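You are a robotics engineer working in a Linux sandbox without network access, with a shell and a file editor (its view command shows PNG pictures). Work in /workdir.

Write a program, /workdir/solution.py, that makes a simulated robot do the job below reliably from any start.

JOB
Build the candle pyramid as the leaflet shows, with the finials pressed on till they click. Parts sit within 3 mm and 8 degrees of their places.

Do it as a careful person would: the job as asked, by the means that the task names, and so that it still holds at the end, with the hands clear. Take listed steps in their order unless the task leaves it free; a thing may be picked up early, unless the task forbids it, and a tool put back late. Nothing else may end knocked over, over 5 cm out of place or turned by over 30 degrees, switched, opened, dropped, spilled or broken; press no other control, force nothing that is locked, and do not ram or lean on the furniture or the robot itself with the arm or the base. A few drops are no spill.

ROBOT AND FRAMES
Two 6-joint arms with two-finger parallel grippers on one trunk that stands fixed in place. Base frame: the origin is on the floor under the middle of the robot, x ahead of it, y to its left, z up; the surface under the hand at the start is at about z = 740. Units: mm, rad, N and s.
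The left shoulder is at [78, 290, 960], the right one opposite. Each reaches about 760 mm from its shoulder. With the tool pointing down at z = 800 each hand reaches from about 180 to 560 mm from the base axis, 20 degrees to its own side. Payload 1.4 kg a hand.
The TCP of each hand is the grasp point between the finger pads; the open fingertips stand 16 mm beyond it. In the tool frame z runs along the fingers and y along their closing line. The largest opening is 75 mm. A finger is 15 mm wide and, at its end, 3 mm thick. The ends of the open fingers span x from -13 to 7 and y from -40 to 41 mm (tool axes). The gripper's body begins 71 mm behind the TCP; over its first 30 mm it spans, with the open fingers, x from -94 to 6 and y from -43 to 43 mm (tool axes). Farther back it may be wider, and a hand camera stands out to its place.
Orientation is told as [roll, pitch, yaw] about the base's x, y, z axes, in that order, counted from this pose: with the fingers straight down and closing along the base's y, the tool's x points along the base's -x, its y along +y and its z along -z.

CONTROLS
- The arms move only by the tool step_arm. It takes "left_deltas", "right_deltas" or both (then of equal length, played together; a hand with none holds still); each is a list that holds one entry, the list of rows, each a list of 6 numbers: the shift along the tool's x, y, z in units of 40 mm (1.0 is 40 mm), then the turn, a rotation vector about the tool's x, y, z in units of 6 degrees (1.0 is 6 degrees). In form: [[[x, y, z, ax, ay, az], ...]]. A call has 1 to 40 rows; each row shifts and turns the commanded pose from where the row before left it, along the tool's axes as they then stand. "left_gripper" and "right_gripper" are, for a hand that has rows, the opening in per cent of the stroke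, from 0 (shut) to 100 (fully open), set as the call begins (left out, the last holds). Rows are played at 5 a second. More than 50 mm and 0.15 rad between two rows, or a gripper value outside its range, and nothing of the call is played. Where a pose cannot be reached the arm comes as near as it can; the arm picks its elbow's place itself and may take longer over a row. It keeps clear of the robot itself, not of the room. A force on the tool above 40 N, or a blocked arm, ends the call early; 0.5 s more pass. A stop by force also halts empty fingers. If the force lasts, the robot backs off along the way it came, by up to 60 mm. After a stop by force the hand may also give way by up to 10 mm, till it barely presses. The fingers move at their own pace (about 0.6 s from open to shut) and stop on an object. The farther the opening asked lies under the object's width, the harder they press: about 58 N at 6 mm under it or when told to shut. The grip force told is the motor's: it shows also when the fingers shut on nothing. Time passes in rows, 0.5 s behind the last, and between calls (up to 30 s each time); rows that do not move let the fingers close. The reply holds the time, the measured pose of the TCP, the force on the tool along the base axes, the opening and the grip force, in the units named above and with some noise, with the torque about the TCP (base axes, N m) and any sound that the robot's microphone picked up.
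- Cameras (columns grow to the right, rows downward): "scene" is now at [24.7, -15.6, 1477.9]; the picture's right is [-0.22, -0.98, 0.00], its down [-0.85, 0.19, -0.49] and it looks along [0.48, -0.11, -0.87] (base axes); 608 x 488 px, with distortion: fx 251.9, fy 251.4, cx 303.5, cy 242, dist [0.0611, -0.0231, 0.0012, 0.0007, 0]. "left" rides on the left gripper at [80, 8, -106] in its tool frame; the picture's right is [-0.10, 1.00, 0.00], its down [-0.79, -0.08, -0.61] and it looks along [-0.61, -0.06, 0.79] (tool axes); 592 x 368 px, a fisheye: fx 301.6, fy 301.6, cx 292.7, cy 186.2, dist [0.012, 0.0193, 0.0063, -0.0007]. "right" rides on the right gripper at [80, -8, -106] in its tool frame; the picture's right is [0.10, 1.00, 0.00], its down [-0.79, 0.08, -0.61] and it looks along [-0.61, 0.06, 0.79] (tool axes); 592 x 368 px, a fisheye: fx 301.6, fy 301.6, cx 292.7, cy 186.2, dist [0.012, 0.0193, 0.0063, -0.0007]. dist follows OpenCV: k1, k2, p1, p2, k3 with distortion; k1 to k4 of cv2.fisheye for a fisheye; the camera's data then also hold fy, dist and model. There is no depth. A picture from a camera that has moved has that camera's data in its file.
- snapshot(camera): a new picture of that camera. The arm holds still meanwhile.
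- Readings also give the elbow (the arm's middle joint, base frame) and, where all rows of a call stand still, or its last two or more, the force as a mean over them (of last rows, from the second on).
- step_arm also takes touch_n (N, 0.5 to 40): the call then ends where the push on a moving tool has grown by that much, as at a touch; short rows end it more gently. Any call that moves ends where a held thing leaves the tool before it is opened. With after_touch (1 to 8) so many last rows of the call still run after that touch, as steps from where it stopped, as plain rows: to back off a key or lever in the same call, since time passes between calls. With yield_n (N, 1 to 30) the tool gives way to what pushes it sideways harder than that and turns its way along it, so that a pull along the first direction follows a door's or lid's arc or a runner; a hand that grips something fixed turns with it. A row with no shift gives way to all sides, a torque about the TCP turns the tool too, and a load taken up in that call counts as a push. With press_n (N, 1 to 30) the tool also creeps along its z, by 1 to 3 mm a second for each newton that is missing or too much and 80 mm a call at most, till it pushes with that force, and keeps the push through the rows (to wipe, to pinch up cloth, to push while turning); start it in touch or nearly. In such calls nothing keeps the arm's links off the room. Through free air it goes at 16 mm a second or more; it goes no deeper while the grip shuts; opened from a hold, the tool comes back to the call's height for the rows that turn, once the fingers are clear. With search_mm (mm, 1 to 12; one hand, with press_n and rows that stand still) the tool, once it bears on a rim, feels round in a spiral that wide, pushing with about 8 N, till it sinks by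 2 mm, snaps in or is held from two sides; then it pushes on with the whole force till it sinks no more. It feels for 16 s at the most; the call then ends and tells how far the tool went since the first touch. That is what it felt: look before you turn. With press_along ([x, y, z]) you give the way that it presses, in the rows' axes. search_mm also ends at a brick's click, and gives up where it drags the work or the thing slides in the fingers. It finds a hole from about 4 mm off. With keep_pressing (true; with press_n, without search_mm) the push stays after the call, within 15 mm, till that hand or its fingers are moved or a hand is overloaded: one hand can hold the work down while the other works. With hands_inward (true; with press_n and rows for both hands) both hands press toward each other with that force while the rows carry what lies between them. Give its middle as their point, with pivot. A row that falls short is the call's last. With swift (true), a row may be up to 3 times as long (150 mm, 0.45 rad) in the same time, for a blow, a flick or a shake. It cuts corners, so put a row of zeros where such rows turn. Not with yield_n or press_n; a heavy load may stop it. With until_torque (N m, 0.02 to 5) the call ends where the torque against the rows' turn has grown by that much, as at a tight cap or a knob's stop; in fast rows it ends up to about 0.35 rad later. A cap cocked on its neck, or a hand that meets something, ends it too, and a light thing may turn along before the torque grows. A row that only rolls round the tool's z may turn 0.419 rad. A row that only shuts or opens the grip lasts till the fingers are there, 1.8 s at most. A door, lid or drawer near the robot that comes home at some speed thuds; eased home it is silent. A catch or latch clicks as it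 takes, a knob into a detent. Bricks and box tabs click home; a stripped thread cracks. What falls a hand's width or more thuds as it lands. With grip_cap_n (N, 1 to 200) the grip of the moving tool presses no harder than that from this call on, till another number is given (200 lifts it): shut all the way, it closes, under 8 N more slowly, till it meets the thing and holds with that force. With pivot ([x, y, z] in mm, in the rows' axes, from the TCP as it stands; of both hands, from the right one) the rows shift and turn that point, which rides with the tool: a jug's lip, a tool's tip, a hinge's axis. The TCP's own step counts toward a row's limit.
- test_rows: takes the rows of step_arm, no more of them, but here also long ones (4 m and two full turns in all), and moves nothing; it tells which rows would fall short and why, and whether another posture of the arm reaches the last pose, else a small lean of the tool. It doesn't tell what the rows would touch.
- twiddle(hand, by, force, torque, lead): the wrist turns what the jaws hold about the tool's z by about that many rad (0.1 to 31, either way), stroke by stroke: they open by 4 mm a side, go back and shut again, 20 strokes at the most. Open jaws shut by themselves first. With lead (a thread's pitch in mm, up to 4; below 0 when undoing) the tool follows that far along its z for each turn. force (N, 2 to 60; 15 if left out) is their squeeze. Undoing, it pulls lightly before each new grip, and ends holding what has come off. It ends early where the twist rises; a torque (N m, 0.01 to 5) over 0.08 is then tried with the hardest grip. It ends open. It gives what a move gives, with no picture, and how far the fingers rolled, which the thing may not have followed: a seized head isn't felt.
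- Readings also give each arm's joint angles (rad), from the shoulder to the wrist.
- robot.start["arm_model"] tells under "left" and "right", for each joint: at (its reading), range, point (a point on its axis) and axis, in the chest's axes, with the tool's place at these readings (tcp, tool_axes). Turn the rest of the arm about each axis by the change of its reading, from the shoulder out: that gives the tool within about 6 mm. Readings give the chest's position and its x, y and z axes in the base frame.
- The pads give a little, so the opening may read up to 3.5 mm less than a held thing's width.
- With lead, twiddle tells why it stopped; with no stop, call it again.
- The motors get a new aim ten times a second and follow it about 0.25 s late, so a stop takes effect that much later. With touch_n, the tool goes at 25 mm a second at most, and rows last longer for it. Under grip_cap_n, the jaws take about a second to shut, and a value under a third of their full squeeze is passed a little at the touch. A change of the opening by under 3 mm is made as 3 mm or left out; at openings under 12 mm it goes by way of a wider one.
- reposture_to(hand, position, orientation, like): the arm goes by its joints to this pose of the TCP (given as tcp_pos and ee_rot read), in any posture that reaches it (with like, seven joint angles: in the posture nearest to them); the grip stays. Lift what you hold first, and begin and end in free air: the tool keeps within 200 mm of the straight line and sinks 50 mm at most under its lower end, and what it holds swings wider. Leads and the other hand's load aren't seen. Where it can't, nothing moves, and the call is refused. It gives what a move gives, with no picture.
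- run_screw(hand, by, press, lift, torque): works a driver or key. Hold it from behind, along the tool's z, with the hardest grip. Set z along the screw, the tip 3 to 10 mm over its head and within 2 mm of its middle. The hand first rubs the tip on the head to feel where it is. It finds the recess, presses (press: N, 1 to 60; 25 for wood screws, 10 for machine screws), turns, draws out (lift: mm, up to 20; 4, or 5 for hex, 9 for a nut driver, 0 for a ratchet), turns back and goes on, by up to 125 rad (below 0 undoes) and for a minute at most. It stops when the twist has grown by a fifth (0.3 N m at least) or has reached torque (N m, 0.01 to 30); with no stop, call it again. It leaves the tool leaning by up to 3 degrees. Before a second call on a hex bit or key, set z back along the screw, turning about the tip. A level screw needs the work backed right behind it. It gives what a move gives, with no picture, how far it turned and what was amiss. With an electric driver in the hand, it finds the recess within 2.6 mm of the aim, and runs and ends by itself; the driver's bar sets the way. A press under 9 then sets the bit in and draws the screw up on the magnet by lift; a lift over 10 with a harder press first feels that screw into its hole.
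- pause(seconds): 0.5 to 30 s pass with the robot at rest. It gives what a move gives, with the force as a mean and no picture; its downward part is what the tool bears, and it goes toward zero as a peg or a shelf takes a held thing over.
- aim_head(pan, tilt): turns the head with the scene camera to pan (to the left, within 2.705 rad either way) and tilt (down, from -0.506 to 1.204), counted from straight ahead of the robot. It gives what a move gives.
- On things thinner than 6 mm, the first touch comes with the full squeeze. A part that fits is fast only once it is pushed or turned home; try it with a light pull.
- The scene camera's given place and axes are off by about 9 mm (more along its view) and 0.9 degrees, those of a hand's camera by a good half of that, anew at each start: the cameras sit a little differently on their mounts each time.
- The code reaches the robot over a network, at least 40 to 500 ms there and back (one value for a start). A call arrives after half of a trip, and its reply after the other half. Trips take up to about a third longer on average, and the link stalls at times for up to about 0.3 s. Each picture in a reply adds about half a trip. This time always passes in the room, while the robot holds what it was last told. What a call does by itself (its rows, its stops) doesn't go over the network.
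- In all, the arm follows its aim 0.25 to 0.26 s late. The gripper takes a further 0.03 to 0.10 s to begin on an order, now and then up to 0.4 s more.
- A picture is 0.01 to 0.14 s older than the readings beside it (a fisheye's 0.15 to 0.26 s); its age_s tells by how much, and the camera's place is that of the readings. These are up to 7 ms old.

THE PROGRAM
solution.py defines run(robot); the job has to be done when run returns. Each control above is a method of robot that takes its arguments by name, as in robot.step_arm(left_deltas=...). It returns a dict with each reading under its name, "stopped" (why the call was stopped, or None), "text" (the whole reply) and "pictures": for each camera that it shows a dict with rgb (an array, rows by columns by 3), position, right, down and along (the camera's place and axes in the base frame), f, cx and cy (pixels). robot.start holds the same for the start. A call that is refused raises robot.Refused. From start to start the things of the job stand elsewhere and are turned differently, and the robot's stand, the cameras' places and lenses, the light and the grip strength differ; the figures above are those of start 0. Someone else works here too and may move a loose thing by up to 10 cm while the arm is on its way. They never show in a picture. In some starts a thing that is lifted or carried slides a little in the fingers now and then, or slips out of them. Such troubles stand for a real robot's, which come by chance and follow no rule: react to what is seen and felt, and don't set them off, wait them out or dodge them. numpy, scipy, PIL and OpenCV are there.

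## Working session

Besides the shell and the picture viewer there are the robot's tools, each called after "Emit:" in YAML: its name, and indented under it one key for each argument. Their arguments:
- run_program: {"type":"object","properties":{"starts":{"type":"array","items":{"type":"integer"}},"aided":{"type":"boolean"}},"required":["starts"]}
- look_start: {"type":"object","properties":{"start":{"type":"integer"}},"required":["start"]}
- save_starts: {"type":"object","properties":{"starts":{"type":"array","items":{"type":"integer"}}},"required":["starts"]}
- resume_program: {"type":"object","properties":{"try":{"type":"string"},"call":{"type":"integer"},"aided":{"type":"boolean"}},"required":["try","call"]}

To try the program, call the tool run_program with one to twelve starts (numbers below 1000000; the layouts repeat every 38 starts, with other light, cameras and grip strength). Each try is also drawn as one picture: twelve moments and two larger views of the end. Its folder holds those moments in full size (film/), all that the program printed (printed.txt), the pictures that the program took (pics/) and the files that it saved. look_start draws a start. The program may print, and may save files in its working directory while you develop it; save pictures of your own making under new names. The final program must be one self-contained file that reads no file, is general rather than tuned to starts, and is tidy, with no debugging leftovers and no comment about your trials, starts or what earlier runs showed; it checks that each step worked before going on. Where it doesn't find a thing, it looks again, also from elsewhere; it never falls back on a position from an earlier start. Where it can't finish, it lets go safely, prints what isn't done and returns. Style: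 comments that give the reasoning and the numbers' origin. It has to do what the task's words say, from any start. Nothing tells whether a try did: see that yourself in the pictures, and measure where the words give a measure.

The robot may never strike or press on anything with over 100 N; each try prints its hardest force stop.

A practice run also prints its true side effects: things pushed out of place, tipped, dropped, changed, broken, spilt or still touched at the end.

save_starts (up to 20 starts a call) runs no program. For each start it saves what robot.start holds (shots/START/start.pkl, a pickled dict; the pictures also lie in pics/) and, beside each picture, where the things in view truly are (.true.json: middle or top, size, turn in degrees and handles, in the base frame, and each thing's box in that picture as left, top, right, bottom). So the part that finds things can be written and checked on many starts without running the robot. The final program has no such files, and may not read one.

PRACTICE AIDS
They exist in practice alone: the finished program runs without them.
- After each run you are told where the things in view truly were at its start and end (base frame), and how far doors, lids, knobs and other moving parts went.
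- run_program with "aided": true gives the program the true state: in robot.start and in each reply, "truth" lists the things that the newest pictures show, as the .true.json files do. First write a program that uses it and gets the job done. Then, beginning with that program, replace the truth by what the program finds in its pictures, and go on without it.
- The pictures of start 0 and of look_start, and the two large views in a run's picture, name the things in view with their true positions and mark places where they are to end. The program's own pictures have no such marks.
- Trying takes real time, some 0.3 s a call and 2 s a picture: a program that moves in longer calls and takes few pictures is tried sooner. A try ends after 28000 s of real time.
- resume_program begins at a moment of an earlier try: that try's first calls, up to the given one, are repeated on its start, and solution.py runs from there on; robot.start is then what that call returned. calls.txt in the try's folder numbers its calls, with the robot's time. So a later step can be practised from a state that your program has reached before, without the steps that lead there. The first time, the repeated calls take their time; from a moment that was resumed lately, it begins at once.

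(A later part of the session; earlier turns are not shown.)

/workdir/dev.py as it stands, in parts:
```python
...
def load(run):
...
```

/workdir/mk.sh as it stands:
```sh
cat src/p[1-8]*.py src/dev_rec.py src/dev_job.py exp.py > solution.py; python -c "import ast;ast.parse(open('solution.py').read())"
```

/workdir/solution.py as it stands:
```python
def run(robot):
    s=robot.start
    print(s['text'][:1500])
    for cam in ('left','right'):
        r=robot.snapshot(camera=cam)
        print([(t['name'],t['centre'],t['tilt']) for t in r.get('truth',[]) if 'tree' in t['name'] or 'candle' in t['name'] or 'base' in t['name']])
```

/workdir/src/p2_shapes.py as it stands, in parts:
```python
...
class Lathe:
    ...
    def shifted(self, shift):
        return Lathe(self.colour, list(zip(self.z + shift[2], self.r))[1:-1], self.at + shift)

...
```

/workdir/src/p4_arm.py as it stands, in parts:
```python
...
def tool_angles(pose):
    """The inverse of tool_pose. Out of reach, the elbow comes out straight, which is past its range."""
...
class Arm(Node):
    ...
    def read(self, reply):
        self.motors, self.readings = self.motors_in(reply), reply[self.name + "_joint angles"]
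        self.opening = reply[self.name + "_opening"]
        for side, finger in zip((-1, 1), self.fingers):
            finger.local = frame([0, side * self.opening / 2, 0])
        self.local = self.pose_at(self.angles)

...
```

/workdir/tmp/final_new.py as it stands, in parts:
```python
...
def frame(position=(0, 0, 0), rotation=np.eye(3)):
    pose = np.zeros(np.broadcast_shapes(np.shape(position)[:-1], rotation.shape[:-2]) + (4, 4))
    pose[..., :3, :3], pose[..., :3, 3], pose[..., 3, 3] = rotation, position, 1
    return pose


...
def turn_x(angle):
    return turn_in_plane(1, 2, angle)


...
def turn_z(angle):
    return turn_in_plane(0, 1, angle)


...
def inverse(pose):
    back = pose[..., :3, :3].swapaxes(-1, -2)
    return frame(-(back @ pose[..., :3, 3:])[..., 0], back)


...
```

Emit:
resume_program:
  try: "047_start999"
  call: 145
  aided: true

```text
start 999: the program ran to its end; ended at 457 s after 2 calls; force stops 0; side effects: py tree0 on the floor; picture: runs/050_start999/film.png
truly, at the start (base frame, mm): pyramid base middle [595.0, 10.0, 755.0], turned -90.0 degrees; maple turntable middle [495.0, -251.0, 753.0], turned -82.0 degrees; cherry crown middle [692.0, -204.0, 752.0], turned -88.0 degrees; fan shaft middle [408.0, -134.0, 825.0], turned -90.0 degrees; vane wheel middle [655.0, 226.0, 763.0], turned -97.0 degrees; maple pillar middle [443.0, 303.0, 822.0], turned -83.0 degrees; turned tree middle [366.0, -66.0, 767.0], turned 0.0 degrees; red candle middle [390.0, 297.0, 780.0], turned -83.0 degrees; maple pillar middle [449.0, 255.0, 822.0], turned -83.0 degrees; turned tree middle [723.0, 39.0, 767.0], turned 32.0 degrees; red candle middle [395.0, 249.0, 780.0], turned -83.0 degrees; maple pillar middle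 [454.0, 207.0, 822.0], turned -83.0 degrees; turned tree middle [359.0, -303.0, 767.0], turned 161.0 degrees; red candle middle [401.0, 201.0, 780.0], turned -83.0 degrees; maple pillar middle [460.0, 160.0, 822.0], turned -83.0 degrees; turned tree middle [609.0, -309.0, 767.0], turned 32.0 degrees
truly, at the end (base frame, mm): pyramid base middle [548.0, -10.0, 755.0], turned -36.0 degrees; maple turntable middle [548.0, -10.0, 776.0], turned -36.0 degrees; cherry crown middle [692.0, -204.0, 752.0], turned -88.0 degrees; fan shaft middle [408.0, -134.0, 825.0], turned -90.0 degrees; vane wheel middle [655.0, 226.0, 763.0], turned -97.0 degrees; maple pillar middle [443.0, 303.0, 822.0], turned -83.0 degrees; turned tree middle [363.0, 5.0, 9.0], turned 12.0 degrees; maple pillar middle [449.0, 255.0, 822.0], turned -83.0 degrees; turned tree middle [723.0, 39.0, 767.0], turned 32.0 degrees; red candle middle [395.0, 249.0, 780.0], turned -83.0 degrees; maple pillar middle [454.0, 207.0, 822.0], turned -83.0 degrees; turned tree middle [359.0, -303.0, 767.0], turned 161.0 degrees; red candle middle [401.0, 201.0, 780.0], turned -83.0 degrees; maple pillar middle [460.0, 160.0, 822.0], turned -83.0 degrees; turned tree middle [609.0, -309.0, 767.0], turned 32.0 degrees; red candle middle [406.0, 153.0, 780.0], turned -83.0 degrees
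time_s: 456.0
left_tcp_pos: [357.2, -71.6, 774.6]
left_ee_rot: [-0.021, -0.768, 0.003]
left_wrist_force: [1.2, -4.7, -1.3]
left_ft_torque: [0.02, 0.0, 0.04]
left_opening: 31.9
left_finger_force: 0.0
left_joint angles: [1.045, 0.747, 0.0, 1.765, 0.161, 2.204, 0.885]
left_elbow: [159.9, 126.8, 1154.0]
right_tcp_pos: [290.3, -492.4, 996.6]
right_ee_rot: [0.002, -0.195, -0.695]
right_wrist_force: [-2.9, 0.5, -2.2]
right_ft_torque: [0.06, -0.01, 0.03]
right_opening: 25.6
right_finger_force: 0.1
right_joint angles: [-0.696, 0.093, 0.0, 1.646, 1.206, 1.569, -0.002]
right_elbow: [93.9, -328.9, 1223.0]
left joints allow a turn about the tool's z of: [2.967, -1.047]
chest position: [0.1, 0.0, 959.9]
chest axes: [[1.0, 0.0, 0.0], [0.0, 1.0, 0.0], [0.0, 0.0, 1.0]]
head pan, tilt: [0.002, 1.049]
[('pyramid base', [548.0, -10.0, 755.0], 0), ('turned tree', [363.0, 5.0, 9.0], 101), ('turned tree', [723.0, 39.0, 767.0], 0), ('red candle', [395.0, 249.0, 780.0], 0), ('turned tree', [359.0, -303.0, 767.0], 0), ('red candle', [401.0, 201.0, 780.0], 0), ('turned tree', [609.0, -309.0, 767.0], 0), ('red candle', [406.0, 153.0, 780.0], 0)]
[('pyramid base', [548.0, -10.0, 755.0], 0), ('turned tree', [363.0, 5.0, 9.0], 101), ('turned tree', [723.0, 39.0, 767.0], 0), ('red candle', [395.0, 249.0, 780.0], 0), ('turned tree', [359.0, -303.0, 767.0], 0), ('red candle', [401.0, 201.0, 780.0], 0), ('turned tree', [609.0, -309.0, 767.0], 0), ('red candle', [406.0, 153.0, 780.0], 0)]
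```

```bash
cd /workdir && cat > tmp/probe.py <<'E'
def run(robot):
    s=robot.start
    print([l for l in s['text'].split('\n') if not l.startswith(('right','chest','head'))])
    print([(t['name'],t['centre'],t['tilt']) for t in s.get('truth') or [] if 'tree' in t['name']])
    r=robot.snapshot(camera='left')
    print([(t['name'],t['centre'],t['tilt']) for t in r.get('truth',[]) if 'tree' in t['name']])
E
cp tmp/probe.py solution.py
```

```text
(no output)
```

Emit:
resume_program:
  try: "047_start999"
  call: 140
  aided: true

```text
start 999: the program ran to its end; ended at 445 s after 1 calls; force stops 0; side effects: none; picture: runs/051_start999/film.png
truly, at the start (base frame, mm): pyramid base middle [595.0, 10.0, 755.0], turned -90.0 degrees; maple turntable middle [495.0, -251.0, 753.0], turned -82.0 degrees; cherry crown middle [692.0, -204.0, 752.0], turned -88.0 degrees; fan shaft middle [408.0, -134.0, 825.0], turned -90.0 degrees; vane wheel middle [655.0, 226.0, 763.0], turned -97.0 degrees; maple pillar middle [443.0, 303.0, 822.0], turned -83.0 degrees; turned tree middle [366.0, -66.0, 767.0], turned 0.0 degrees; red candle middle [390.0, 297.0, 780.0], turned -83.0 degrees; maple pillar middle [449.0, 255.0, 822.0], turned -83.0 degrees; turned tree middle [723.0, 39.0, 767.0], turned 32.0 degrees; red candle middle [395.0, 249.0, 780.0], turned -83.0 degrees; maple pillar middle [454.0, 207.0, 822.0], turned -83.0 degrees; turned tree middle [359.0, -303.0, 767.0], turned 161.0 degrees; red candle middle [401.0, 201.0, 780.0], turned -83.0 degrees; maple pillar middle [460.0, 160.0, 822.0], turned -83.0 degrees; turned tree middle [609.0, -309.0, 767.0], turned 32.0 degrees
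truly, at the end (base frame, mm): pyramid base middle [548.0, -10.0, 755.0], turned -36.0 degrees; maple turntable middle [548.0, -10.0, 776.0], turned -36.0 degrees; cherry crown middle [692.0, -204.0, 752.0], turned -88.0 degrees; fan shaft middle [408.0, -134.0, 825.0], turned -90.0 degrees; vane wheel middle [655.0, 226.0, 763.0], turned -97.0 degrees; maple pillar middle [443.0, 303.0, 822.0], turned -83.0 degrees; turned tree middle [366.0, -66.0, 767.0], turned 0.0 degrees; maple pillar middle [449.0, 255.0, 822.0], turned -83.0 degrees; turned tree middle [723.0, 39.0, 767.0], turned 32.0 degrees; red candle middle [395.0, 249.0, 780.0], turned -83.0 degrees; maple pillar middle [454.0, 207.0, 822.0], turned -83.0 degrees; turned tree middle [359.0, -303.0, 767.0], turned 161.0 degrees; red candle middle [401.0, 201.0, 780.0], turned -83.0 degrees; maple pillar middle [460.0, 160.0, 822.0], turned -83.0 degrees; turned tree middle [609.0, -309.0, 767.0], turned 32.0 degrees; red candle middle [406.0, 153.0, 780.0], turned -83.0 degrees
['taken']
[('turned tree', [366.0, -66.0, 767.0], 0), ('turned tree', [723.0, 39.0, 767.0], 0), ('turned tree', [359.0, -303.0, 767.0], 0), ('turned tree', [609.0, -309.0, 767.0], 0)]
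[('turned tree', [366.0, -66.0, 767.0], 0), ('turned tree', [723.0, 39.0, 767.0], 0), ('turned tree', [359.0, -303.0, 767.0], 0), ('turned tree', [609.0, -309.0, 767.0], 0)]
```

Emit:
resume_program:
  try: "047_start999"
  call: 141
  aided: true

```text
start 999: the program ran to its end; ended at 448 s after 1 calls; force stops 0; side effects: py tree0 on the floor; picture: runs/052_start999/film.png
truly, at the start (base frame, mm): pyramid base middle [595.0, 10.0, 755.0], turned -90.0 degrees; maple turntable middle [495.0, -251.0, 753.0], turned -82.0 degrees; cherry crown middle [692.0, -204.0, 752.0], turned -88.0 degrees; fan shaft middle [408.0, -134.0, 825.0], turned -90.0 degrees; vane wheel middle [655.0, 226.0, 763.0], turned -97.0 degrees; maple pillar middle [443.0, 303.0, 822.0], turned -83.0 degrees; turned tree middle [366.0, -66.0, 767.0], turned 0.0 degrees; red candle middle [390.0, 297.0, 780.0], turned -83.0 degrees; maple pillar middle [449.0, 255.0, 822.0], turned -83.0 degrees; turned tree middle [723.0, 39.0, 767.0], turned 32.0 degrees; red candle middle [395.0, 249.0, 780.0], turned -83.0 degrees; maple pillar middle [454.0, 207.0, 822.0], turned -83.0 degrees; turned tree middle [359.0, -303.0, 767.0], turned 161.0 degrees; red candle middle [401.0, 201.0, 780.0], turned -83.0 degrees; maple pillar middle [460.0, 160.0, 822.0], turned -83.0 degrees; turned tree middle [609.0, -309.0, 767.0], turned 32.0 degrees
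truly, at the end (base frame, mm): pyramid base middle [548.0, -10.0, 755.0], turned -36.0 degrees; maple turntable middle [548.0, -10.0, 776.0], turned -36.0 degrees; cherry crown middle [692.0, -204.0, 752.0], turned -88.0 degrees; fan shaft middle [408.0, -134.0, 825.0], turned -90.0 degrees; vane wheel middle [655.0, 226.0, 763.0], turned -97.0 degrees; maple pillar middle [443.0, 303.0, 822.0], turned -83.0 degrees; turned tree middle [256.0, -19.0, 36.0], turned 81.0 degrees; red candle middle [390.0, 297.0, 780.0], turned -83.0 degrees; maple pillar middle [449.0, 255.0, 822.0], turned -83.0 degrees; turned tree middle [723.0, 39.0, 767.0], turned 32.0 degrees; red candle middle [395.0, 249.0, 780.0], turned -83.0 degrees; maple pillar middle [454.0, 207.0, 822.0], turned -83.0 degrees; turned tree middle [359.0, -303.0, 767.0], turned 161.0 degrees; red candle middle [401.0, 201.0, 780.0], turned -83.0 degrees; maple pillar middle [460.0, 160.0, 822.0], turned -83.0 degrees; turned tree middle [609.0, -309.0, 767.0], turned 32.0 degrees
['time_s: 447.3', 'left_tcp_pos: [356.3, -59.6, 791.3]', 'left_ee_rot: [0.089, -0.801, -0.024]', 'left_wrist_force: [-0.3, 0.2, -0.3]', 'left_ft_torque: [-0.06, 0.05, -0.02]', 'left_opening: 31.9', 'left_finger_force: 0.0', 'left_joint angles: [1.063, 0.728, 0.0, 1.723, 0.3, 2.293, 0.927]', 'left_elbow: [154.9, 128.8, 1157.0]', "left joints allow a turn about the tool's z of: [3.142, -1.047]"]
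[('turned tree', [350.0, -27.0, 749.0], 101), ('turned tree', [723.0, 39.0, 767.0], 0), ('turned tree', [359.0, -303.0, 767.0], 0), ('turned tree', [609.0, -309.0, 767.0], 0)]
[('turned tree', [321.0, -27.0, 699.0], 70), ('turned tree', [723.0, 39.0, 767.0], 0), ('turned tree', [359.0, -303.0, 767.0], 0), ('turned tree', [609.0, -309.0, 767.0], 0)]
```

```bash
cd /workdir && bash mk.sh && cat > tmp/q21.py <<'E'
exec(open('/workdir/st.py').read())
for f,side in(('170_left',1),('177_left',1)):
    j=json.load(open('/workdir/runs/047_start999/pics/%s.json'%f)); C=frame(j['position'],np.array([j['right'],j['down'],j['along']]).T)
    M=frame([80,8*side,-106],turn_z((90+5.6*side)*DEG)@turn_x(-37.66*DEG)); T=C@inverse(M); q=tool_angles(shifted(T,[-60,-300*side,-960])); print(T[:3,3],(q*1000).round())
E
python tmp/q21.py; cp tmp/probe.py solution.py; grep -n "^TREE" -A3 src/p2_shapes.py
```

```text
[358.74 -74.22 824.74] [-1057.   645.  1721.   295.  -667.  -888.]
[358.77 -71.9  774.03] [-1043.   751.  1761.   157.  -631.  -880.]
216:TREE = Shape("tree", [Lathe("maple", [(0, 2.4), (0.7, 3), (7.2, 3)]), Lathe("fir", [
217-    (7.2, 5.5), (12.4, 10.4), (21.3, 10.4), (28.6, 6.7), (29.5, 9), (40, 4.3), (40.4, 6.4), (54.3, 0.8)])], lying=101)
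218-FINIAL = Shape("finial", [Lathe("walnut", [
219-    (0, 8.8), (10.6, 8.8), (13.5, 5.5), (17.4, 7.7), (21.8, 7.9), (26.7, 5.1), (30.8, 1.2)])], lying=95)
```

```bash
cd /workdir && grep -n "def try_pose" -A22 src/p5_survey.py; grep -n "^def measure" -A75 src/p3_vision.py; grep -n "^def double" -A10 src/*.py; grep -n "^class Node" -A40 src/p1_frames.py
```

```text
323:    def try_pose(self, shape, pose, views, doubt):
324-        """Fits the shape near the pose in the views; gives the mean quality and the fitted pose."""
325-        leaning = 0.2 < tilt_of(pose) < 1.4     # that leaves more freedom, so it has to fit better
326-        propped = leaning or tilt_of(pose) > 1 and not shape.is_small
327-        up, tilt = (3, 8) if propped else (0.3, 0.5)
328-        slack = sigmas(max(5, shape.reach / 10), up, tilt, 15 if shape.reach < 110 else 6)
329-        thing, before = Thing(shape, pose, doubt * slack), [view.local for view in views]
330-        fits = measure([(view, thing) for view in views], self.things)
331-        for view, local in zip(views, before):
332-            view.local = local
333-        return np.mean([fit.quality for fit in fits]) - 0.06 * leaning, thing.pose
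334-
335-
336-def guesses(shape, pose, rests):
337-    """The poses to try at a place that the colours point to, since they say little about the turn."""
338-    middle = moved(pose, shape.middle) * [1, 1, 0] + UP * TABLE
339-    if not rests:
340-        return [pose]
341-    if shape.is_small:
342-        # A tree may have toppled against a rack.
343-        rests = rests + [shape.resting(60 * DEG, rests[0][2, 3])] * (shape is TREE)
344-        return [frame(middle, turn_z(spin * DEG)) @ rest
345-                for rest in rests for spin in range(0, 360 if tilt_of(rest) else 1, 45)]
270:def measure(pairs, others):
271-    """Fits each (view, thing) pair in turn and lets all nodes that they hang on take up the misfit.
272-
273-    This is a Kalman filter over the nodes' slack. It returns the fits; poor ones change nothing.
274-    """
275-    nodes = list(dict.fromkeys(node for view, thing in pairs for node in view.chain() + thing.chain()))
276-    covariance = np.diag(np.ravel([node.slack for node in nodes]) ** 2)
277-    fits = []
278-    for view, thing in pairs:
279-        into = inverse(thing.pose)
280-        rates = np.hstack([adjoint(into @ node.slack_frame()) * ((node in thing.chain()) - (node in view.chain()))
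281-                           for node in nodes])
282-        spread = rates @ covariance @ rates.T
283-        fit = Fit(view, thing.shape, inverse(into @ view.pose), spread, screens_of(view, thing, others))
284-        fits.append(fit)
285-        if fit.quality > GOOD:
286-            gain = covariance @ rates.T @ np.linalg.inv(np.eye(6) + fit.information @ spread)
287-            steps = gain @ (fit.information @ twist_of(inverse(fit.guess) @ fit.pose) + fit.pull)
288-            covariance = covariance - gain @ fit.information @ rates @ covariance
289-            covariance = (covariance + covariance.T) / 2
290-            for node, step in zip(nodes, steps.reshape(-1, 6)):
291-                node.adjust(step)
292-    return fits
293-
294-
295-# Points all over the bench, four to the width of the smallest part.
296-GRID_STEP = 4.0
297-GRID = np.moveaxis(np.mgrid[120:900:GRID_STEP, -520:580:GRID_STEP, TABLE:TABLE + 1], 0, -1)[:, :, 0]
298-
299-
300-def probes(shape, pose):
301-    """Points in a posed shape and points beside it, as rows of (point, number of its colour, weight)."""
302-    random, count = np.random.default_rng(0), max(40, int(shape.reach))
303-    points = random.uniform(shape.skin.min(0), shape.skin.max(0), (40 * count, 3))
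304-    depths = np.array([solid.distance(points) for solid in shape.solids])
305-    within = np.flatnonzero(depths.min(0) < 0)[:count]
306-    colours = np.array([COLOUR_NAMES.index(solid.colour) for solid in shape.solids])[depths.argmin(0)[within]]
307-    inside, skin = moved(pose, points[within]), moved(pose, shape.skin)
308-    around = random.uniform(skin.min(0) - 16, skin.max(0) + 16, (15 * count, 3))[:, :2]
309-    around = around[np.abs(cKDTree(skin[:, :2]).query(around)[0] - 13) < 3][:count]
310-    nearest = cKDTree(inside[:, :2]).query(around, 8)[1][np.arange(len(around)), np.arange(len(around)) % 8]
311-    return np.r_[np.c_[inside, colours, np.full(len(inside), 1 / len(inside))],
312-                 np.c_[around, inside[nearest, 2], colours[nearest], np.full(len(around), -1 / len(around))]]
313-
314-
315-class Evidence:
316-    """How well several pictures agree on a colour in the space over the bench, known things left out."""
317-
318-    def __init__(self, views, known):
319-        self.views, self.layers, self.likenesses = views, {}, {}
320-        self.masks = [np.float32(view.clear_of(view.screens + known)) for view in views]
321-
322-    def slices(self, colour, height):
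323-        """For each picture, over the grid at that height: the likeness where it is seen, and whether it is."""
324-        if colour not in self.likenesses:
325-            self.likenesses[colour] = [cv2.merge([view.likeness(colour) * mask, mask])
326-                                       for view, mask in zip(self.views, self.masks)]
327-        return np.array([cv2.remap(image, np.float32(view.project(GRID + UP * height)), None, cv2.INTER_LINEAR)
328-                         for view, image in zip(self.views, self.likenesses[colour])])
329-
330-    def layer(self, colour, height):
331-        if (colour, height) not in self.layers:
332-            total = self.slices(colour, height).sum(0)
333-            self.layers[colour, height] = total[..., 0] / (total[..., 1] + 0.1 * len(self.views))
334-        return self.layers[colour, height]
335-
336-    def likely_poses(self, shape, rests):
337-        """The places where the colours go best with the shape in one of its resting poses, best first."""
338-        poses, scores = [], []
339-        for rest in rests:
340-            period = 360 if tilt_of(rest) > 0.1 else 360 // shape.repeats if shape.repeats == 2 else 1
341-            rows = probes(shape, rest)
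342-            layers = [np.float32(weight) * self.layer(COLOUR_NAMES[int(colour)], 10 * max(round(z / 10), 1) - 1)
343-                      for z, colour, weight in rows[:, 2:]]
344-            for rotation in turn_z(np.arange(0, period, 30 if shape.reach < 45 else 10) * DEG):
345-                cells = np.round(rows[:, :3] @ rotation.T / GRID_STEP).astype(int)[:, :2]
src/p5_survey.py:20:def double(thing, slack, pose=None):
src/p5_survey.py-21-    """A stand-in for the thing, for fits that are not to move it."""
src/p5_survey.py-22-    other = Thing(thing.shape, thing.pose if pose is None else pose, slack)
src/p5_survey.py-23-    other.members = thing, *thing.members
src/p5_survey.py-24-    return other
src/p5_survey.py-25-
src/p5_survey.py-26-
src/p5_survey.py-27-class Shot:
src/p5_survey.py-28-    """A hand's picture with the readings beside it and the fits of the things that it shows."""
src/p5_survey.py-29-
src/p5_survey.py-30-    def __init__(self, arm, picture):
140:class Node:
141-    """A pose within its parent's, with the slack (one sigma, parent's axes) that a look may take up."""
142-
143-    def __init__(self, local, slack, parent=None):
144-        self.local, self.slack, self.parent = local, np.array(slack, float), parent
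145-
146-    @property
147-    def pose(self):
148-        return self.local if self.parent is None else self.parent.pose @ self.local
149-
150-    @property
151-    def place(self):
152-        return self.pose[:3, 3].copy()
153-
154-    def chain(self):
155-        return [self] + (self.parent.chain() if self.parent else [])
156-
157-    def hang(self, parent, pose, slack):
158-        self.parent, self.slack = parent, np.array(slack, float)
159-        self.local = pose if parent is None else inverse(parent.pose) @ pose
160-
161-    def adjust(self, step):
162-        self.local = frame(self.local[:3, 3] + step[:3], turn(step[3:]) @ self.local[:3, :3])
163-
164-    def slack_frame(self):
165-        return frame(self.place, self.parent.pose[:3, :3] if self.parent else np.eye(3))
166-
167-
```

```bash
cd /workdir && grep -n "measure(" src/p*.py; sed -n '95,322p' src/p5_survey.py
```

```text
src/p3_vision.py:270:def measure(pairs, others):
src/p5_survey.py:46:        fits = measure([(shot.view, finger) for shot in shots[::-2] for finger in arm.fingers], arm.hand)
src/p5_survey.py:148:        measure([(view, double(thing, STANDING)) for thing in self.large()], self.things)
src/p5_survey.py:245:            fits = [measure([(view, trial) for view in views], self.things) for trial in trials]
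src/p5_survey.py:255:            fits = measure([(view, double(part, 2 * SEATED)) for view in views], self.things)
src/p5_survey.py:283:        fits = measure([(shot.view, double(thing, thing_slack)) for thing in shown], shown)
src/p5_survey.py:330:        fits = measure([(view, thing) for view in views], self.things)
src/p7_hands.py:129:            fits = dict(zip(pairs, measure(pairs, self.things)))
src/p7_hands.py:171:        qualities = [min(fit.quality for fit in measure([(view, trial) for view in self.views[::-1]], self.things))
src/p7_hands.py:269:        qualities = [max([GOOD] + [fit.quality for fit in measure([(view, trial) for view in self.views], self.things)])
    """Over the grid: where the bench is bare, and heights for whatever else stands about."""
    green, grey = (evidence.slices(colour, 0).sum(0) for colour in ("bench", "grey"))
    seen = green[..., 1]
    bare = green[..., 0] > 0.6 * seen + 0.1
    unknown = ndimage.binary_opening((seen > 1.5) & (green[..., 0] + grey[..., 0] < 0.25 * seen), np.ones((3, 3)))
    unknown[:np.argmax(bare.sum(1) > 80) + 3] = False   # the floor before the bench
    beside = ~ndimage.binary_dilation(bare.sum(0) > 10, iterations=30)  # the next table's kit has tall rods
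    return bare, np.maximum(55 * unknown, 180 * beside)


class Bench:
    """What is known of the bench: the arms, the things on it and the pictures taken of it."""

    def __init__(self, robot):
        self.robot, self.arms = robot, [Arm(robot, "left"), Arm(robot, "right")]
        self.things, self.views = [], []
        self.casts = {camera: bench_tint(picture["rgb"]) for camera, picture in robot.start["pictures"].items()}
        self.bare = self.clutter = np.zeros(GRID.shape[:2])
        self.homes = {}         # where a thing stood before it was slid aside
        self.mirages = []       # where a closer look did not show a part
        self.mishaps = []       # the poses of the hands when there was trouble
        self.random = np.random.default_rng(0)

    def all(self, shape):
        return [thing for thing in self.things if thing.shape is shape]

    def one(self, shape):
        if not self.all(shape):
            raise Changed(f"the {shape.name} is not to be seen")
        return self.all(shape)[0]

    def whole(self, thing):
        """The thing with the parts that sit on it. Trees and wheel may turn, so they do not count for the base."""
        parts = tuple(part for part in self.things if part.foot is not None and thing in part.parent.chain()
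                      and part.shape is not WHEEL and (part.shape is not TREE or part.parent is thing))
        for part in parts:
            part.reseat()
        return joined(thing, parts) if parts else thing

    def large(self):
        return [self.whole(thing) for thing in self.things if thing.shape in LARGE and not thing.parent]

    def picture(self, camera):
        return dict(self.robot.snapshot(camera=camera)["pictures"][camera], bench=self.casts[camera])

    def head_view(self):
        picture = self.picture("scene")
        axes = Rotation.from_matrix(np.transpose([picture["right"], picture["down"], picture["along"]]))
        view = View(picture, frame(picture["position"], axes.as_matrix()), sigmas(12, 8, 0.8, 1.2))
        return self.anchored(view)

    def anchored(self, view):
        """The view, with its pose corrected by the large things that it shows."""
        measure([(view, double(thing, STANDING)) for thing in self.large()], self.things)
        view.slack = sigmas(1, 1 if self.things else 6, 0.1, 0.1)
        return view

    def survey(self, pan):
        """Calibrates both arms on the large things, then finds all the others. With a pan, all looks are varied."""
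        self.things, shots = [], []
        for arm in self.arms:
            arm.calibration = Calibration(arm.side, np.zeros(len(Calibration.SIZES)))
            arm.sweep(arm.parked, 75)
        self.robot.aim_head(pan=pan, tilt=1.05)
        overview = self.head_view()
        for shape in LARGE:
            self.find(shape, [overview], shape.rests())
        base = self.one(BASE)
        for arm in self.arms:
            own = self.tour(arm, pan != 0)
            find_mount(arm, own)
            own.sort(key=lambda shot: -visible(shot.view, base, []))
            for shot in own:
                known = sum(len(other.fits) > 1 for other in own)
                self.sight(shot, sigmas(16, 10, 3, 2.5) / (1 + known), sigmas(4, 0.1, 0.1, 8) / (1 + known))
                if len(shot.fits) > 1 and known < 4:
                    calibrate(shots + own)
            if sum(len(shot.fits) > 0 for shot in own) < 6:
                raise Trouble(f"the {arm.name} camera shows too little to calibrate its arm")
            shots += own
            calibrate(shots)
        for shot in shots:
            self.sight(shot, sigmas(2, 2, 0.3, 0.3), STANDING)
        calibrate(shots)
        for shot in shots:
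            shot.place_view(sigmas(0.7, 0.7, 0.1, 0.1))
        # What the hands do not see clearly as well was a false find of the head's coarse picture.
        self.things = [thing for thing in self.things
                       if sum(shot.fits[thing].quality > 0.6 for shot in shots if thing in shot.fits) > 1]
        self.views = [self.head_view()] + [shot.view for shot in shots]
        self.find_missing()

    def find_missing(self):
        for shape in LARGE:
            self.find(shape, self.views, shape.rests())
        # The leaflet has the wall's colour, so only its edges tell where behind the base it stands.
        behind = [(0, frame(base.place + [x, y, 0]))
                  for base in self.all(BASE) for x in (160, 210) for y in range(-120, 121, 60)]
        self.find(LEAFLET, self.views[:1], [], behind)
        for shape, carrier, feet in SOCKETS:
            carriers = [thing for thing in self.all(carrier) if thing.parent or carrier is not TURNTABLE]
            # A part that was brushed may be left leaning in its hole.
            for leans in ([np.zeros(3)], 13 * DEG * level(np.arange(0, 360, 90) * DEG)):
                holes = [(0, frame(foot, turn(lean))) for thing in carriers
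                         for foot in moved(thing.pose, np.array(feet)) for lean in leans]
                self.find(shape, self.views, [], holes)
        for shaft, rack in itertools.product(self.all(SHAFT), self.all(LONG_RACK)):
            if not self.all(SLEEVE):
                self.things.append(Thing(SLEEVE, inverse(rack.pose) @ frame([*shaft.place[:2], TABLE]), FIXED, rack))
        for height, shape in itertools.product(LEVELS, (TREE, FINIAL, CANDLE, PILLAR, SHAFT)):
            self.find(shape, self.views, shape.rests(height))
        self.bare, self.clutter = map_bench(Evidence(self.views, self.things))

    def take_stock(self):
        """Looks over the bench again, from new places, forgets what is gone and looks for what is missing."""
        self.views = [self.head_view()]
        for arm in self.arms:
            for shot in self.tour(arm, True) if arm.held is None else ():
                shot.view.screen_with(arm.hand)
                shot.place_view(sigmas(2, 2, 0.3, 0.3))
                self.views.append(self.anchored(shot.view))
        for thing in [thing for thing in self.things if not thing.parent and thing.shape is not LEAFLET]:
            whole = self.whole(thing)
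            group = [other for other in self.things if thing in other.chain()]
            self.things = [other for other in self.things if other not in group]
            quality, pose = self.try_place(whole.shape, thing.pose, 0.4)
            if quality < GOOD and whole.members:
                # What is built on the base goes along with it.
                places = Evidence(self.views, self.things).likely_poses(whole.shape, [frame(rotation=pose[:3, :3])])
                trials = [self.try_place(whole.shape, place, 1.0) for _, place in places[:3]]
                quality, pose = max([(quality, pose)] + trials, key=lambda trial: trial[0])
            if quality > 0.7 * GOOD or whole.members:
                thing.hang(None, pose, STANDING)
                self.things += group
            else: note("  gone", thing.shape.name, thing.middle, quality)  #DEV
        self.find_spin()
        for part in self.fallen(GOOD):
            self.things = [thing for thing in self.things if part not in thing.chain()]
        self.find_missing()

    def find_spin(self):
        """Finds in the latest pictures how the turntable stands on its pin, since a touch sets it spinning."""
        for turntable in [thing for thing in self.all(TURNTABLE) if thing.foot is not None]:
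            whole = self.whole(turntable)
            views = self.best_views(whole, self.views)[:3]
            for view in views:
                view.hang(None, view.pose, view.slack)
            trials = [double(whole, SEATED, whole.pose @ frame(rotation=turn_z(spin * DEG)))
                      for spin in range(0, 360, 12)]
            # Outline that is in the wrong place counts against a spin. A change has to gain about one hole's worth.
            fits = [measure([(view, trial) for view in views], self.things) for trial in trials]
            merits = [sum((fit.quality - 0.3) * fit.count for fit in each) + 6 * (each is fits[0]) for each in fits]
            note("  spin", (bearing(trials[np.argmax(merits)].pose[:3, 0]) - bearing(turntable.pose[:3, 0])) / DEG, np.int32(np.sort(merits)[::-1][:4] - merits[0]))  #DEV
            turntable.hang(turntable.parent, trials[np.argmax(merits)].pose, SEATED)
            turntable.reseat()

    def fallen(self, least):
        """The loosely standing parts of the pyramid that the latest pictures show with less than that quality."""
        def quality(part):
            views = [view for view in self.best_views(part, self.views) if visible(view, part, self.things) > 0.4]
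            fits = measure([(view, double(part, 2 * SEATED)) for view in views], self.things)
            return max([fit.quality for fit in fits if fit.count > 2 * Fit.FEWEST] or [GOOD])

        qualities = {part: quality(part)
                     for shape in (TREE, PILLAR, CANDLE) for part in self.all(shape) if part.foot is not None}
        note("  fallen", *["%s%d" % (part.shape.name[:2], 100 * q) for part, q in qualities.items()])  #DEV
        return [part for part in qualities if qualities[part] < least]

    def try_place(self, shape, pose, doubt):
        views = self.best_views(Thing(shape, pose, FIXED), self.views)
        return self.try_pose(shape, pose, views, doubt) if views else (GOOD, pose)

    def tour(self, arm, varied):
        shots, rise = [], max([0] + [thing.top - TABLE - 170 for thing in self.things
                                     if thing.shape is not LEAFLET and thing.parent not in self.arms])
        for x, y, z, *degrees in SURVEY + varied * self.random.uniform(-1, 1, (len(SURVEY), 6)) * [20, 30, 0, 15, 3, 0]:
            heading, lean, tilt = np.array(degrees) * DEG * [-arm.side, 1, arm.side]
            angles = arm.angles_at(frame([x, y * arm.side, z + rise], attitude(heading, lean) @ turn_x(tilt)))
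            if leeway(angles) > 0.04 or not varied:
                arm.sweep(angles, 75)
                shots.append(Shot(arm, self.picture(arm.name)))
        arm.sweep(arm.parked)
        return shots

    def sight(self, shot, view_slack, thing_slack):
        """Fits the things in one of the survey's pictures. Their places are left to the calibration."""
        shot.place_view(view_slack)
        shown = [thing for thing in self.things if visible(shot.view, thing, []) > 0.45]
        fits = measure([(shot.view, double(thing, thing_slack)) for thing in shown], shown)
        shot.fits = {thing: fit for thing, fit in zip(shown, fits) if fit.quality > GOOD}

    def find(self, shape, views, rests, places=None):
        """Looks for the things of that shape that are not known yet: in those resting poses, or at those places."""
        found, count = [], COUNTS[shape] - len(self.all(shape))
        if count > 0 and places is None:
            taller = [thing for thing in self.things if thing.top > TABLE + moved(rests[0], shape.middle)[2]]
            places = Evidence(views, taller).likely_poses(shape, rests)[:count + 3]
        for score, pose in places if count > 0 else ():
            thing = Thing(shape, pose, FIXED)
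            best = self.best_views(thing, views)
            if best:
                pose = max((self.try_pose(shape, guess, best[:2], 1.0) for guess in guesses(shape, pose, rests)),
                           key=lambda trial: trial[0])[1]
                score -= 0.2 * sum(np.linalg.norm(thing.middle - mirage) < 15 for mirage in self.mirages)
                found.append((*self.try_pose(shape, pose, best, 0.4), score))
        if found: note("  find", shape.name, *["%.2f/%.2f@%s" % (q, s, moved(p, shape.middle).round().astype(int).tolist()) for q, p, s in sorted(found, key=lambda t: -t[0] - t[2])[:count + 1]])  #DEV
        for quality, pose, score in sorted(found, key=lambda trial: -trial[0] - trial[2]):
            thing = Thing(shape, pose, STANDING)
            # Slim outlines fit other things' edges by chance with up to 0.48.
            if quality > (0.5 if shape.lying else GOOD) and len(self.all(shape)) < COUNTS[shape] and self.can_be(thing):
                self.things.append(thing)

    def can_be(self, thing):
        """Whether the thing rests on something and is not within another."""
        skin = moved(thing.pose, thing.shape.skin[::5])
        core, borne = (skin + thing.middle) / 2, skin[:, 2].min() < TABLE + 6
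        for other in self.things:
            outer, inner = (other.shape.distance(moved(inverse(other.pose), points)) for points in (skin, core))
            same = other.shape is thing.shape and np.linalg.norm(thing.middle - other.middle) < 14
            if same or (inner < 0).mean() > 0.3:
                return False
            borne |= outer.min() < 5 and other.shape is not LEAFLET
        return borne

    def best_views(self, thing, views):
        merits = [visible(view, thing, self.things) ** 2 / np.linalg.norm(view.place - thing.middle) for view in views]
        return [views[k] for k in np.argsort(merits)[:-6:-1] if merits[k] > 0.2 * max(merits)]
```

```bash
cd /workdir && cat > tmp/probe.py <<'E'
def run(robot):
    s=robot.start
    print([l for l in s['text'].split('\n') if not l.startswith(('left','chest','head'))])
    print([(t['name'],t['centre'],t['tilt']) for t in s.get('truth') or [] if 'candle' in t['name']])
    for c in ('right','left'):
        r=robot.snapshot(camera=c)
        print([(t['name'],t['centre'],t['tilt']) for t in r.get('truth',[]) if 'candle' in t['name'] or 'base' in t['name']])
E
cp tmp/probe.py solution.py
```

```text
(no output)
```

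Emit:
resume_program:
  try: "047_start1011"
  call: 590
  aided: true

```text
start 1011: the program ran to its end; ended at 1211 s after 2 calls; force stops 0; side effects: py candle0 is still touched; picture: runs/053_start1011/film.png
truly, at the start (base frame, mm): pyramid base middle [595.0, 60.0, 755.0], turned -90.0 degrees; maple turntable middle [485.0, -185.0, 753.0], turned -90.0 degrees; cherry crown middle [655.0, -136.0, 752.0], turned -100.0 degrees; fan shaft middle [408.0, -84.0, 825.0], turned -90.0 degrees; vane wheel middle [627.0, 271.0, 763.0], turned -91.0 degrees; maple pillar middle [477.0, 358.0, 822.0], turned -103.0 degrees; turned tree middle [353.0, 107.0, 767.0], turned 113.0 degrees; red candle middle [425.0, 370.0, 780.0], turned -103.0 degrees; maple pillar middle [467.0, 311.0, 822.0], turned -103.0 degrees; turned tree middle [358.0, 21.0, 767.0], turned 40.0 degrees; red candle middle [414.0, 323.0, 780.0], turned -103.0 degrees; maple pillar middle [456.0, 264.0, 822.0], turned -103.0 degrees; turned tree middle [505.0, -109.0, 767.0], turned -123.0 degrees; red candle middle [404.0, 276.0, 780.0], turned -103.0 degrees; maple pillar middle [446.0, 217.0, 822.0], turned -103.0 degrees; turned tree middle [599.0, -245.0, 767.0], turned 167.0 degrees
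truly, at the end (base frame, mm): pyramid base middle [591.0, 56.0, 755.0], turned -47.0 degrees; maple turntable middle [590.0, 56.0, 776.0], turned -48.0 degrees; cherry crown middle [655.0, -136.0, 752.0], turned -100.0 degrees; fan shaft middle [408.0, -84.0, 825.0], turned -90.0 degrees; vane wheel middle [627.0, 271.0, 763.0], turned -91.0 degrees; maple pillar middle [533.0, 58.0, 819.0], turned -144.0 degrees; turned tree middle [611.0, 34.0, 791.0], turned 126.0 degrees; red candle middle [650.0, 110.0, 796.0], turned -152.0 degrees; maple pillar middle [588.0, -2.0, 819.0], turned -128.0 degrees; turned tree middle [570.0, 78.0, 791.0], turned 23.0 degrees; red candle middle [414.0, 323.0, 780.0], turned -103.0 degrees; maple pillar middle [593.0, 114.0, 818.0], turned -119.0 degrees; turned tree middle [568.0, 35.0, 791.0], turned -132.0 degrees; red candle middle [403.0, 276.0, 780.0], turned -103.0 degrees; maple pillar middle [649.0, 54.0, 818.0], turned -113.0 degrees; turned tree middle [612.0, 76.0, 791.0], turned -158.0 degrees
['time_s: 1210.0', 'right_tcp_pos: [535.3, 53.4, 886.8]', 'right_ee_rot: [0.073, -0.847, 0.445]', 'right_wrist_force: [2.3, 1.3, -0.3]', 'right_ft_torque: [-0.08, 0.16, 0.08]', 'right_opening: 74.9', 'right_finger_force: 0.0', 'right_joint angles: [0.653, 0.752, 0.0, 1.356, 0.187, 1.653, 0.138]', 'right_elbow: [218.9, -177.8, 1152.9]']
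[('red candle', [650.0, 110.0, 796.0], 0), ('red candle', [414.0, 323.0, 780.0], 0), ('red candle', [403.0, 276.0, 780.0], 0)]
[('pyramid base', [591.0, 56.0, 755.0], 0), ('red candle', [650.0, 110.0, 796.0], 0), ('red candle', [414.0, 323.0, 780.0], 0), ('red candle', [403.0, 276.0, 780.0], 0)]
[('pyramid base', [591.0, 56.0, 755.0], 0), ('red candle', [650.0, 110.0, 796.0], 0), ('red candle', [414.0, 323.0, 780.0], 0), ('red candle', [403.0, 276.0, 780.0], 0)]
```

```bash
cd /workdir && sed -n '613,660p' runs/047_start1011/calls.txt | tr '\n' ';'
```

```text
613 1266.8 s snapshot;614 1271.5 s step_arm;615 1275.3 s step_arm;616 1277.0 s step_arm;617 1278.7 s step_arm;618 1280.3 s step_arm;619 1282.0 s step_arm;620 1285.7 s step_arm;621 1287.3 s step_arm;622 1289.0 s step_arm;623 1290.6 s step_arm;624 1292.3 s step_arm;625 1298.7 s step_arm;626 1300.6 s step_arm;627 1302.2 s step_arm;628 1303.9 s step_arm;629 1306.8 s step_arm;630 1306.9 s snapshot;631 1307.1 s snapshot;632 1309.8 s step_arm;633 1311.4 s step_arm;634 1311.6 s snapshot;635 1311.8 s snapshot;636 1314.2 s step_arm;637 1316.1 s step_arm;638 1316.2 s snapshot;639 1316.5 s snapshot;640 1319.0 s step_arm;641 1322.1 s step_arm;642 1325.2 s step_arm;643 1326.6 s step_arm;644 1328.1 s step_arm;645 1329.5 s step_arm;646 1331.4 s step_arm;647 1333.2 s step_arm;648 1334.7 s step_arm;649 1336.6 s step_arm;650 1336.8 s snapshot;651 1337.0 s snapshot;652 1341.1 s step_arm;653 1347.1 s step_arm;654 1349.8 s step_arm;655 1350.7 s reposture_to;656 1356.7 s step_arm;657 1363.1 s step_arm;658 1364.8 s step_arm;659 1367.8 s step_arm;660 1368.0 s snapshot;
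```

```bash
cd /workdir && cp -r src tmp/src_bak10 && grep -n "Calibration(" src/p*.py && grep -n "link_points\|arm_points\|distance_between" src/p*.py *.py | cut -c1-170; cat mall.sh; cat ed.py; nproc
```

```text
src/p4_arm.py:115:        self.calibration = Calibration(self.side, np.zeros(len(Calibration.SIZES)))
src/p5_survey.py:71:        return ([Calibration(arm.side, numbers[size * k:size * (k + 1)]) for k, arm in enumerate(arms)],
src/p5_survey.py:156:            arm.calibration = Calibration(arm.side, np.zeros(len(Calibration.SIZES)))
src/p6_plan.py:13:def link_points(arm, angles, radius=42):
src/p6_plan.py:72:def arm_points(arm, angles, radius=42):
src/p6_plan.py:77:    return np.concatenate([moved(arm.pose_at(angles), points), link_points(arm, angles, radius)], -2)
src/p6_plan.py:95:            costs += 10 / relief.gaps(arm_points(arm, ways)).clip(0.5, 20)
src/p6_plan.py:103:        return relief.gaps(arm_points(arm, angles), below=25.0) >= 20
src/p6_plan.py:116:def distance_between(arm, path, other, drop=0.0):
src/p6_plan.py:121:    points = arm_points(other, other.angles_at(shifted(other.pose, np.unique([0, -drop / 2, -drop])[:, None] * UP)), 52)
src/p6_plan.py:122:    return cKDTree(np.vstack(points)).query(arm_points(arm, path, 52)[..., ::2, :], distance_upper_bound=100)[0].min()
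src/p6_plan.py:211:    room = relief.gaps(link_points(arm, angles[left]), 8, 8)
src/p7_hands.py:73:        return way, distance_between(arm, np.vstack(way), self.other(arm))
src/p7_hands.py:77:        if distance < 12 and distance < distance_between(arm, arm.angles, self.other(arm)) - 3:
src/p7_hands.py:279:        angles = np.vstack([some[relief.gaps(arm_points(arm, some), below=22.0) >= 20]
src/p7_hands.py:298:                if distance_between(arm, way, worker) > 45:
src/p7_hands.py:303:            elif distance_between(arm, angles[best], worker, seat.offset(worker.held)[2]) > 45:
# mall.sh N...
cd /workdir; printf '%s\n' "$@" | xargs -P2 -I{} sh -c 'python mock2.py {} >/dev/null 2>&1'
for n in "$@"; do echo -n "== $n: "; grep "base move" tmp/m$n/log.txt | tail -1 | awk '{$1="";print}' | tr -d '\n'; grep -E "^ *[0-9]+ .*(FETCH|TROUBLE|DONE|CLEAR|station)|^[A-Za-z]*Error" tmp/m$n/log.txt | sed -E 's/^ *[0-9]+ +//; s/FETCH (..)[a-z ]*for \[[^]]*\] cost ([0-9inf]*).*/\1\2/; s/deliver station.*/S/; s/ +/ /g' | tr '\n' ' '; grep CHECKP tmp/m$n/log.txt | tail -1 | grep -o "cpu=.*"; done
def sub(p,*pairs):
    p='/workdir/src/'+[f for f in __import__('os').listdir('/workdir/src') if f.startswith(p)][0] if '/' not in p else p
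    s=open(p).read()
    for a,b in pairs:
        assert a in s,a
        s=s.replace(a,b)
    open(p,'w').write(s)
def swap(p,start,end,new):
    p='/workdir/src/'+[f for f in __import__('os').listdir('/workdir/src') if f.startswith(p)][0]
    s=open(p).read(); a=s.index(start); b=s.index(end,a) if end else len(s)
    open(p,'w').write(s[:a]+new+s[b:])
2
```

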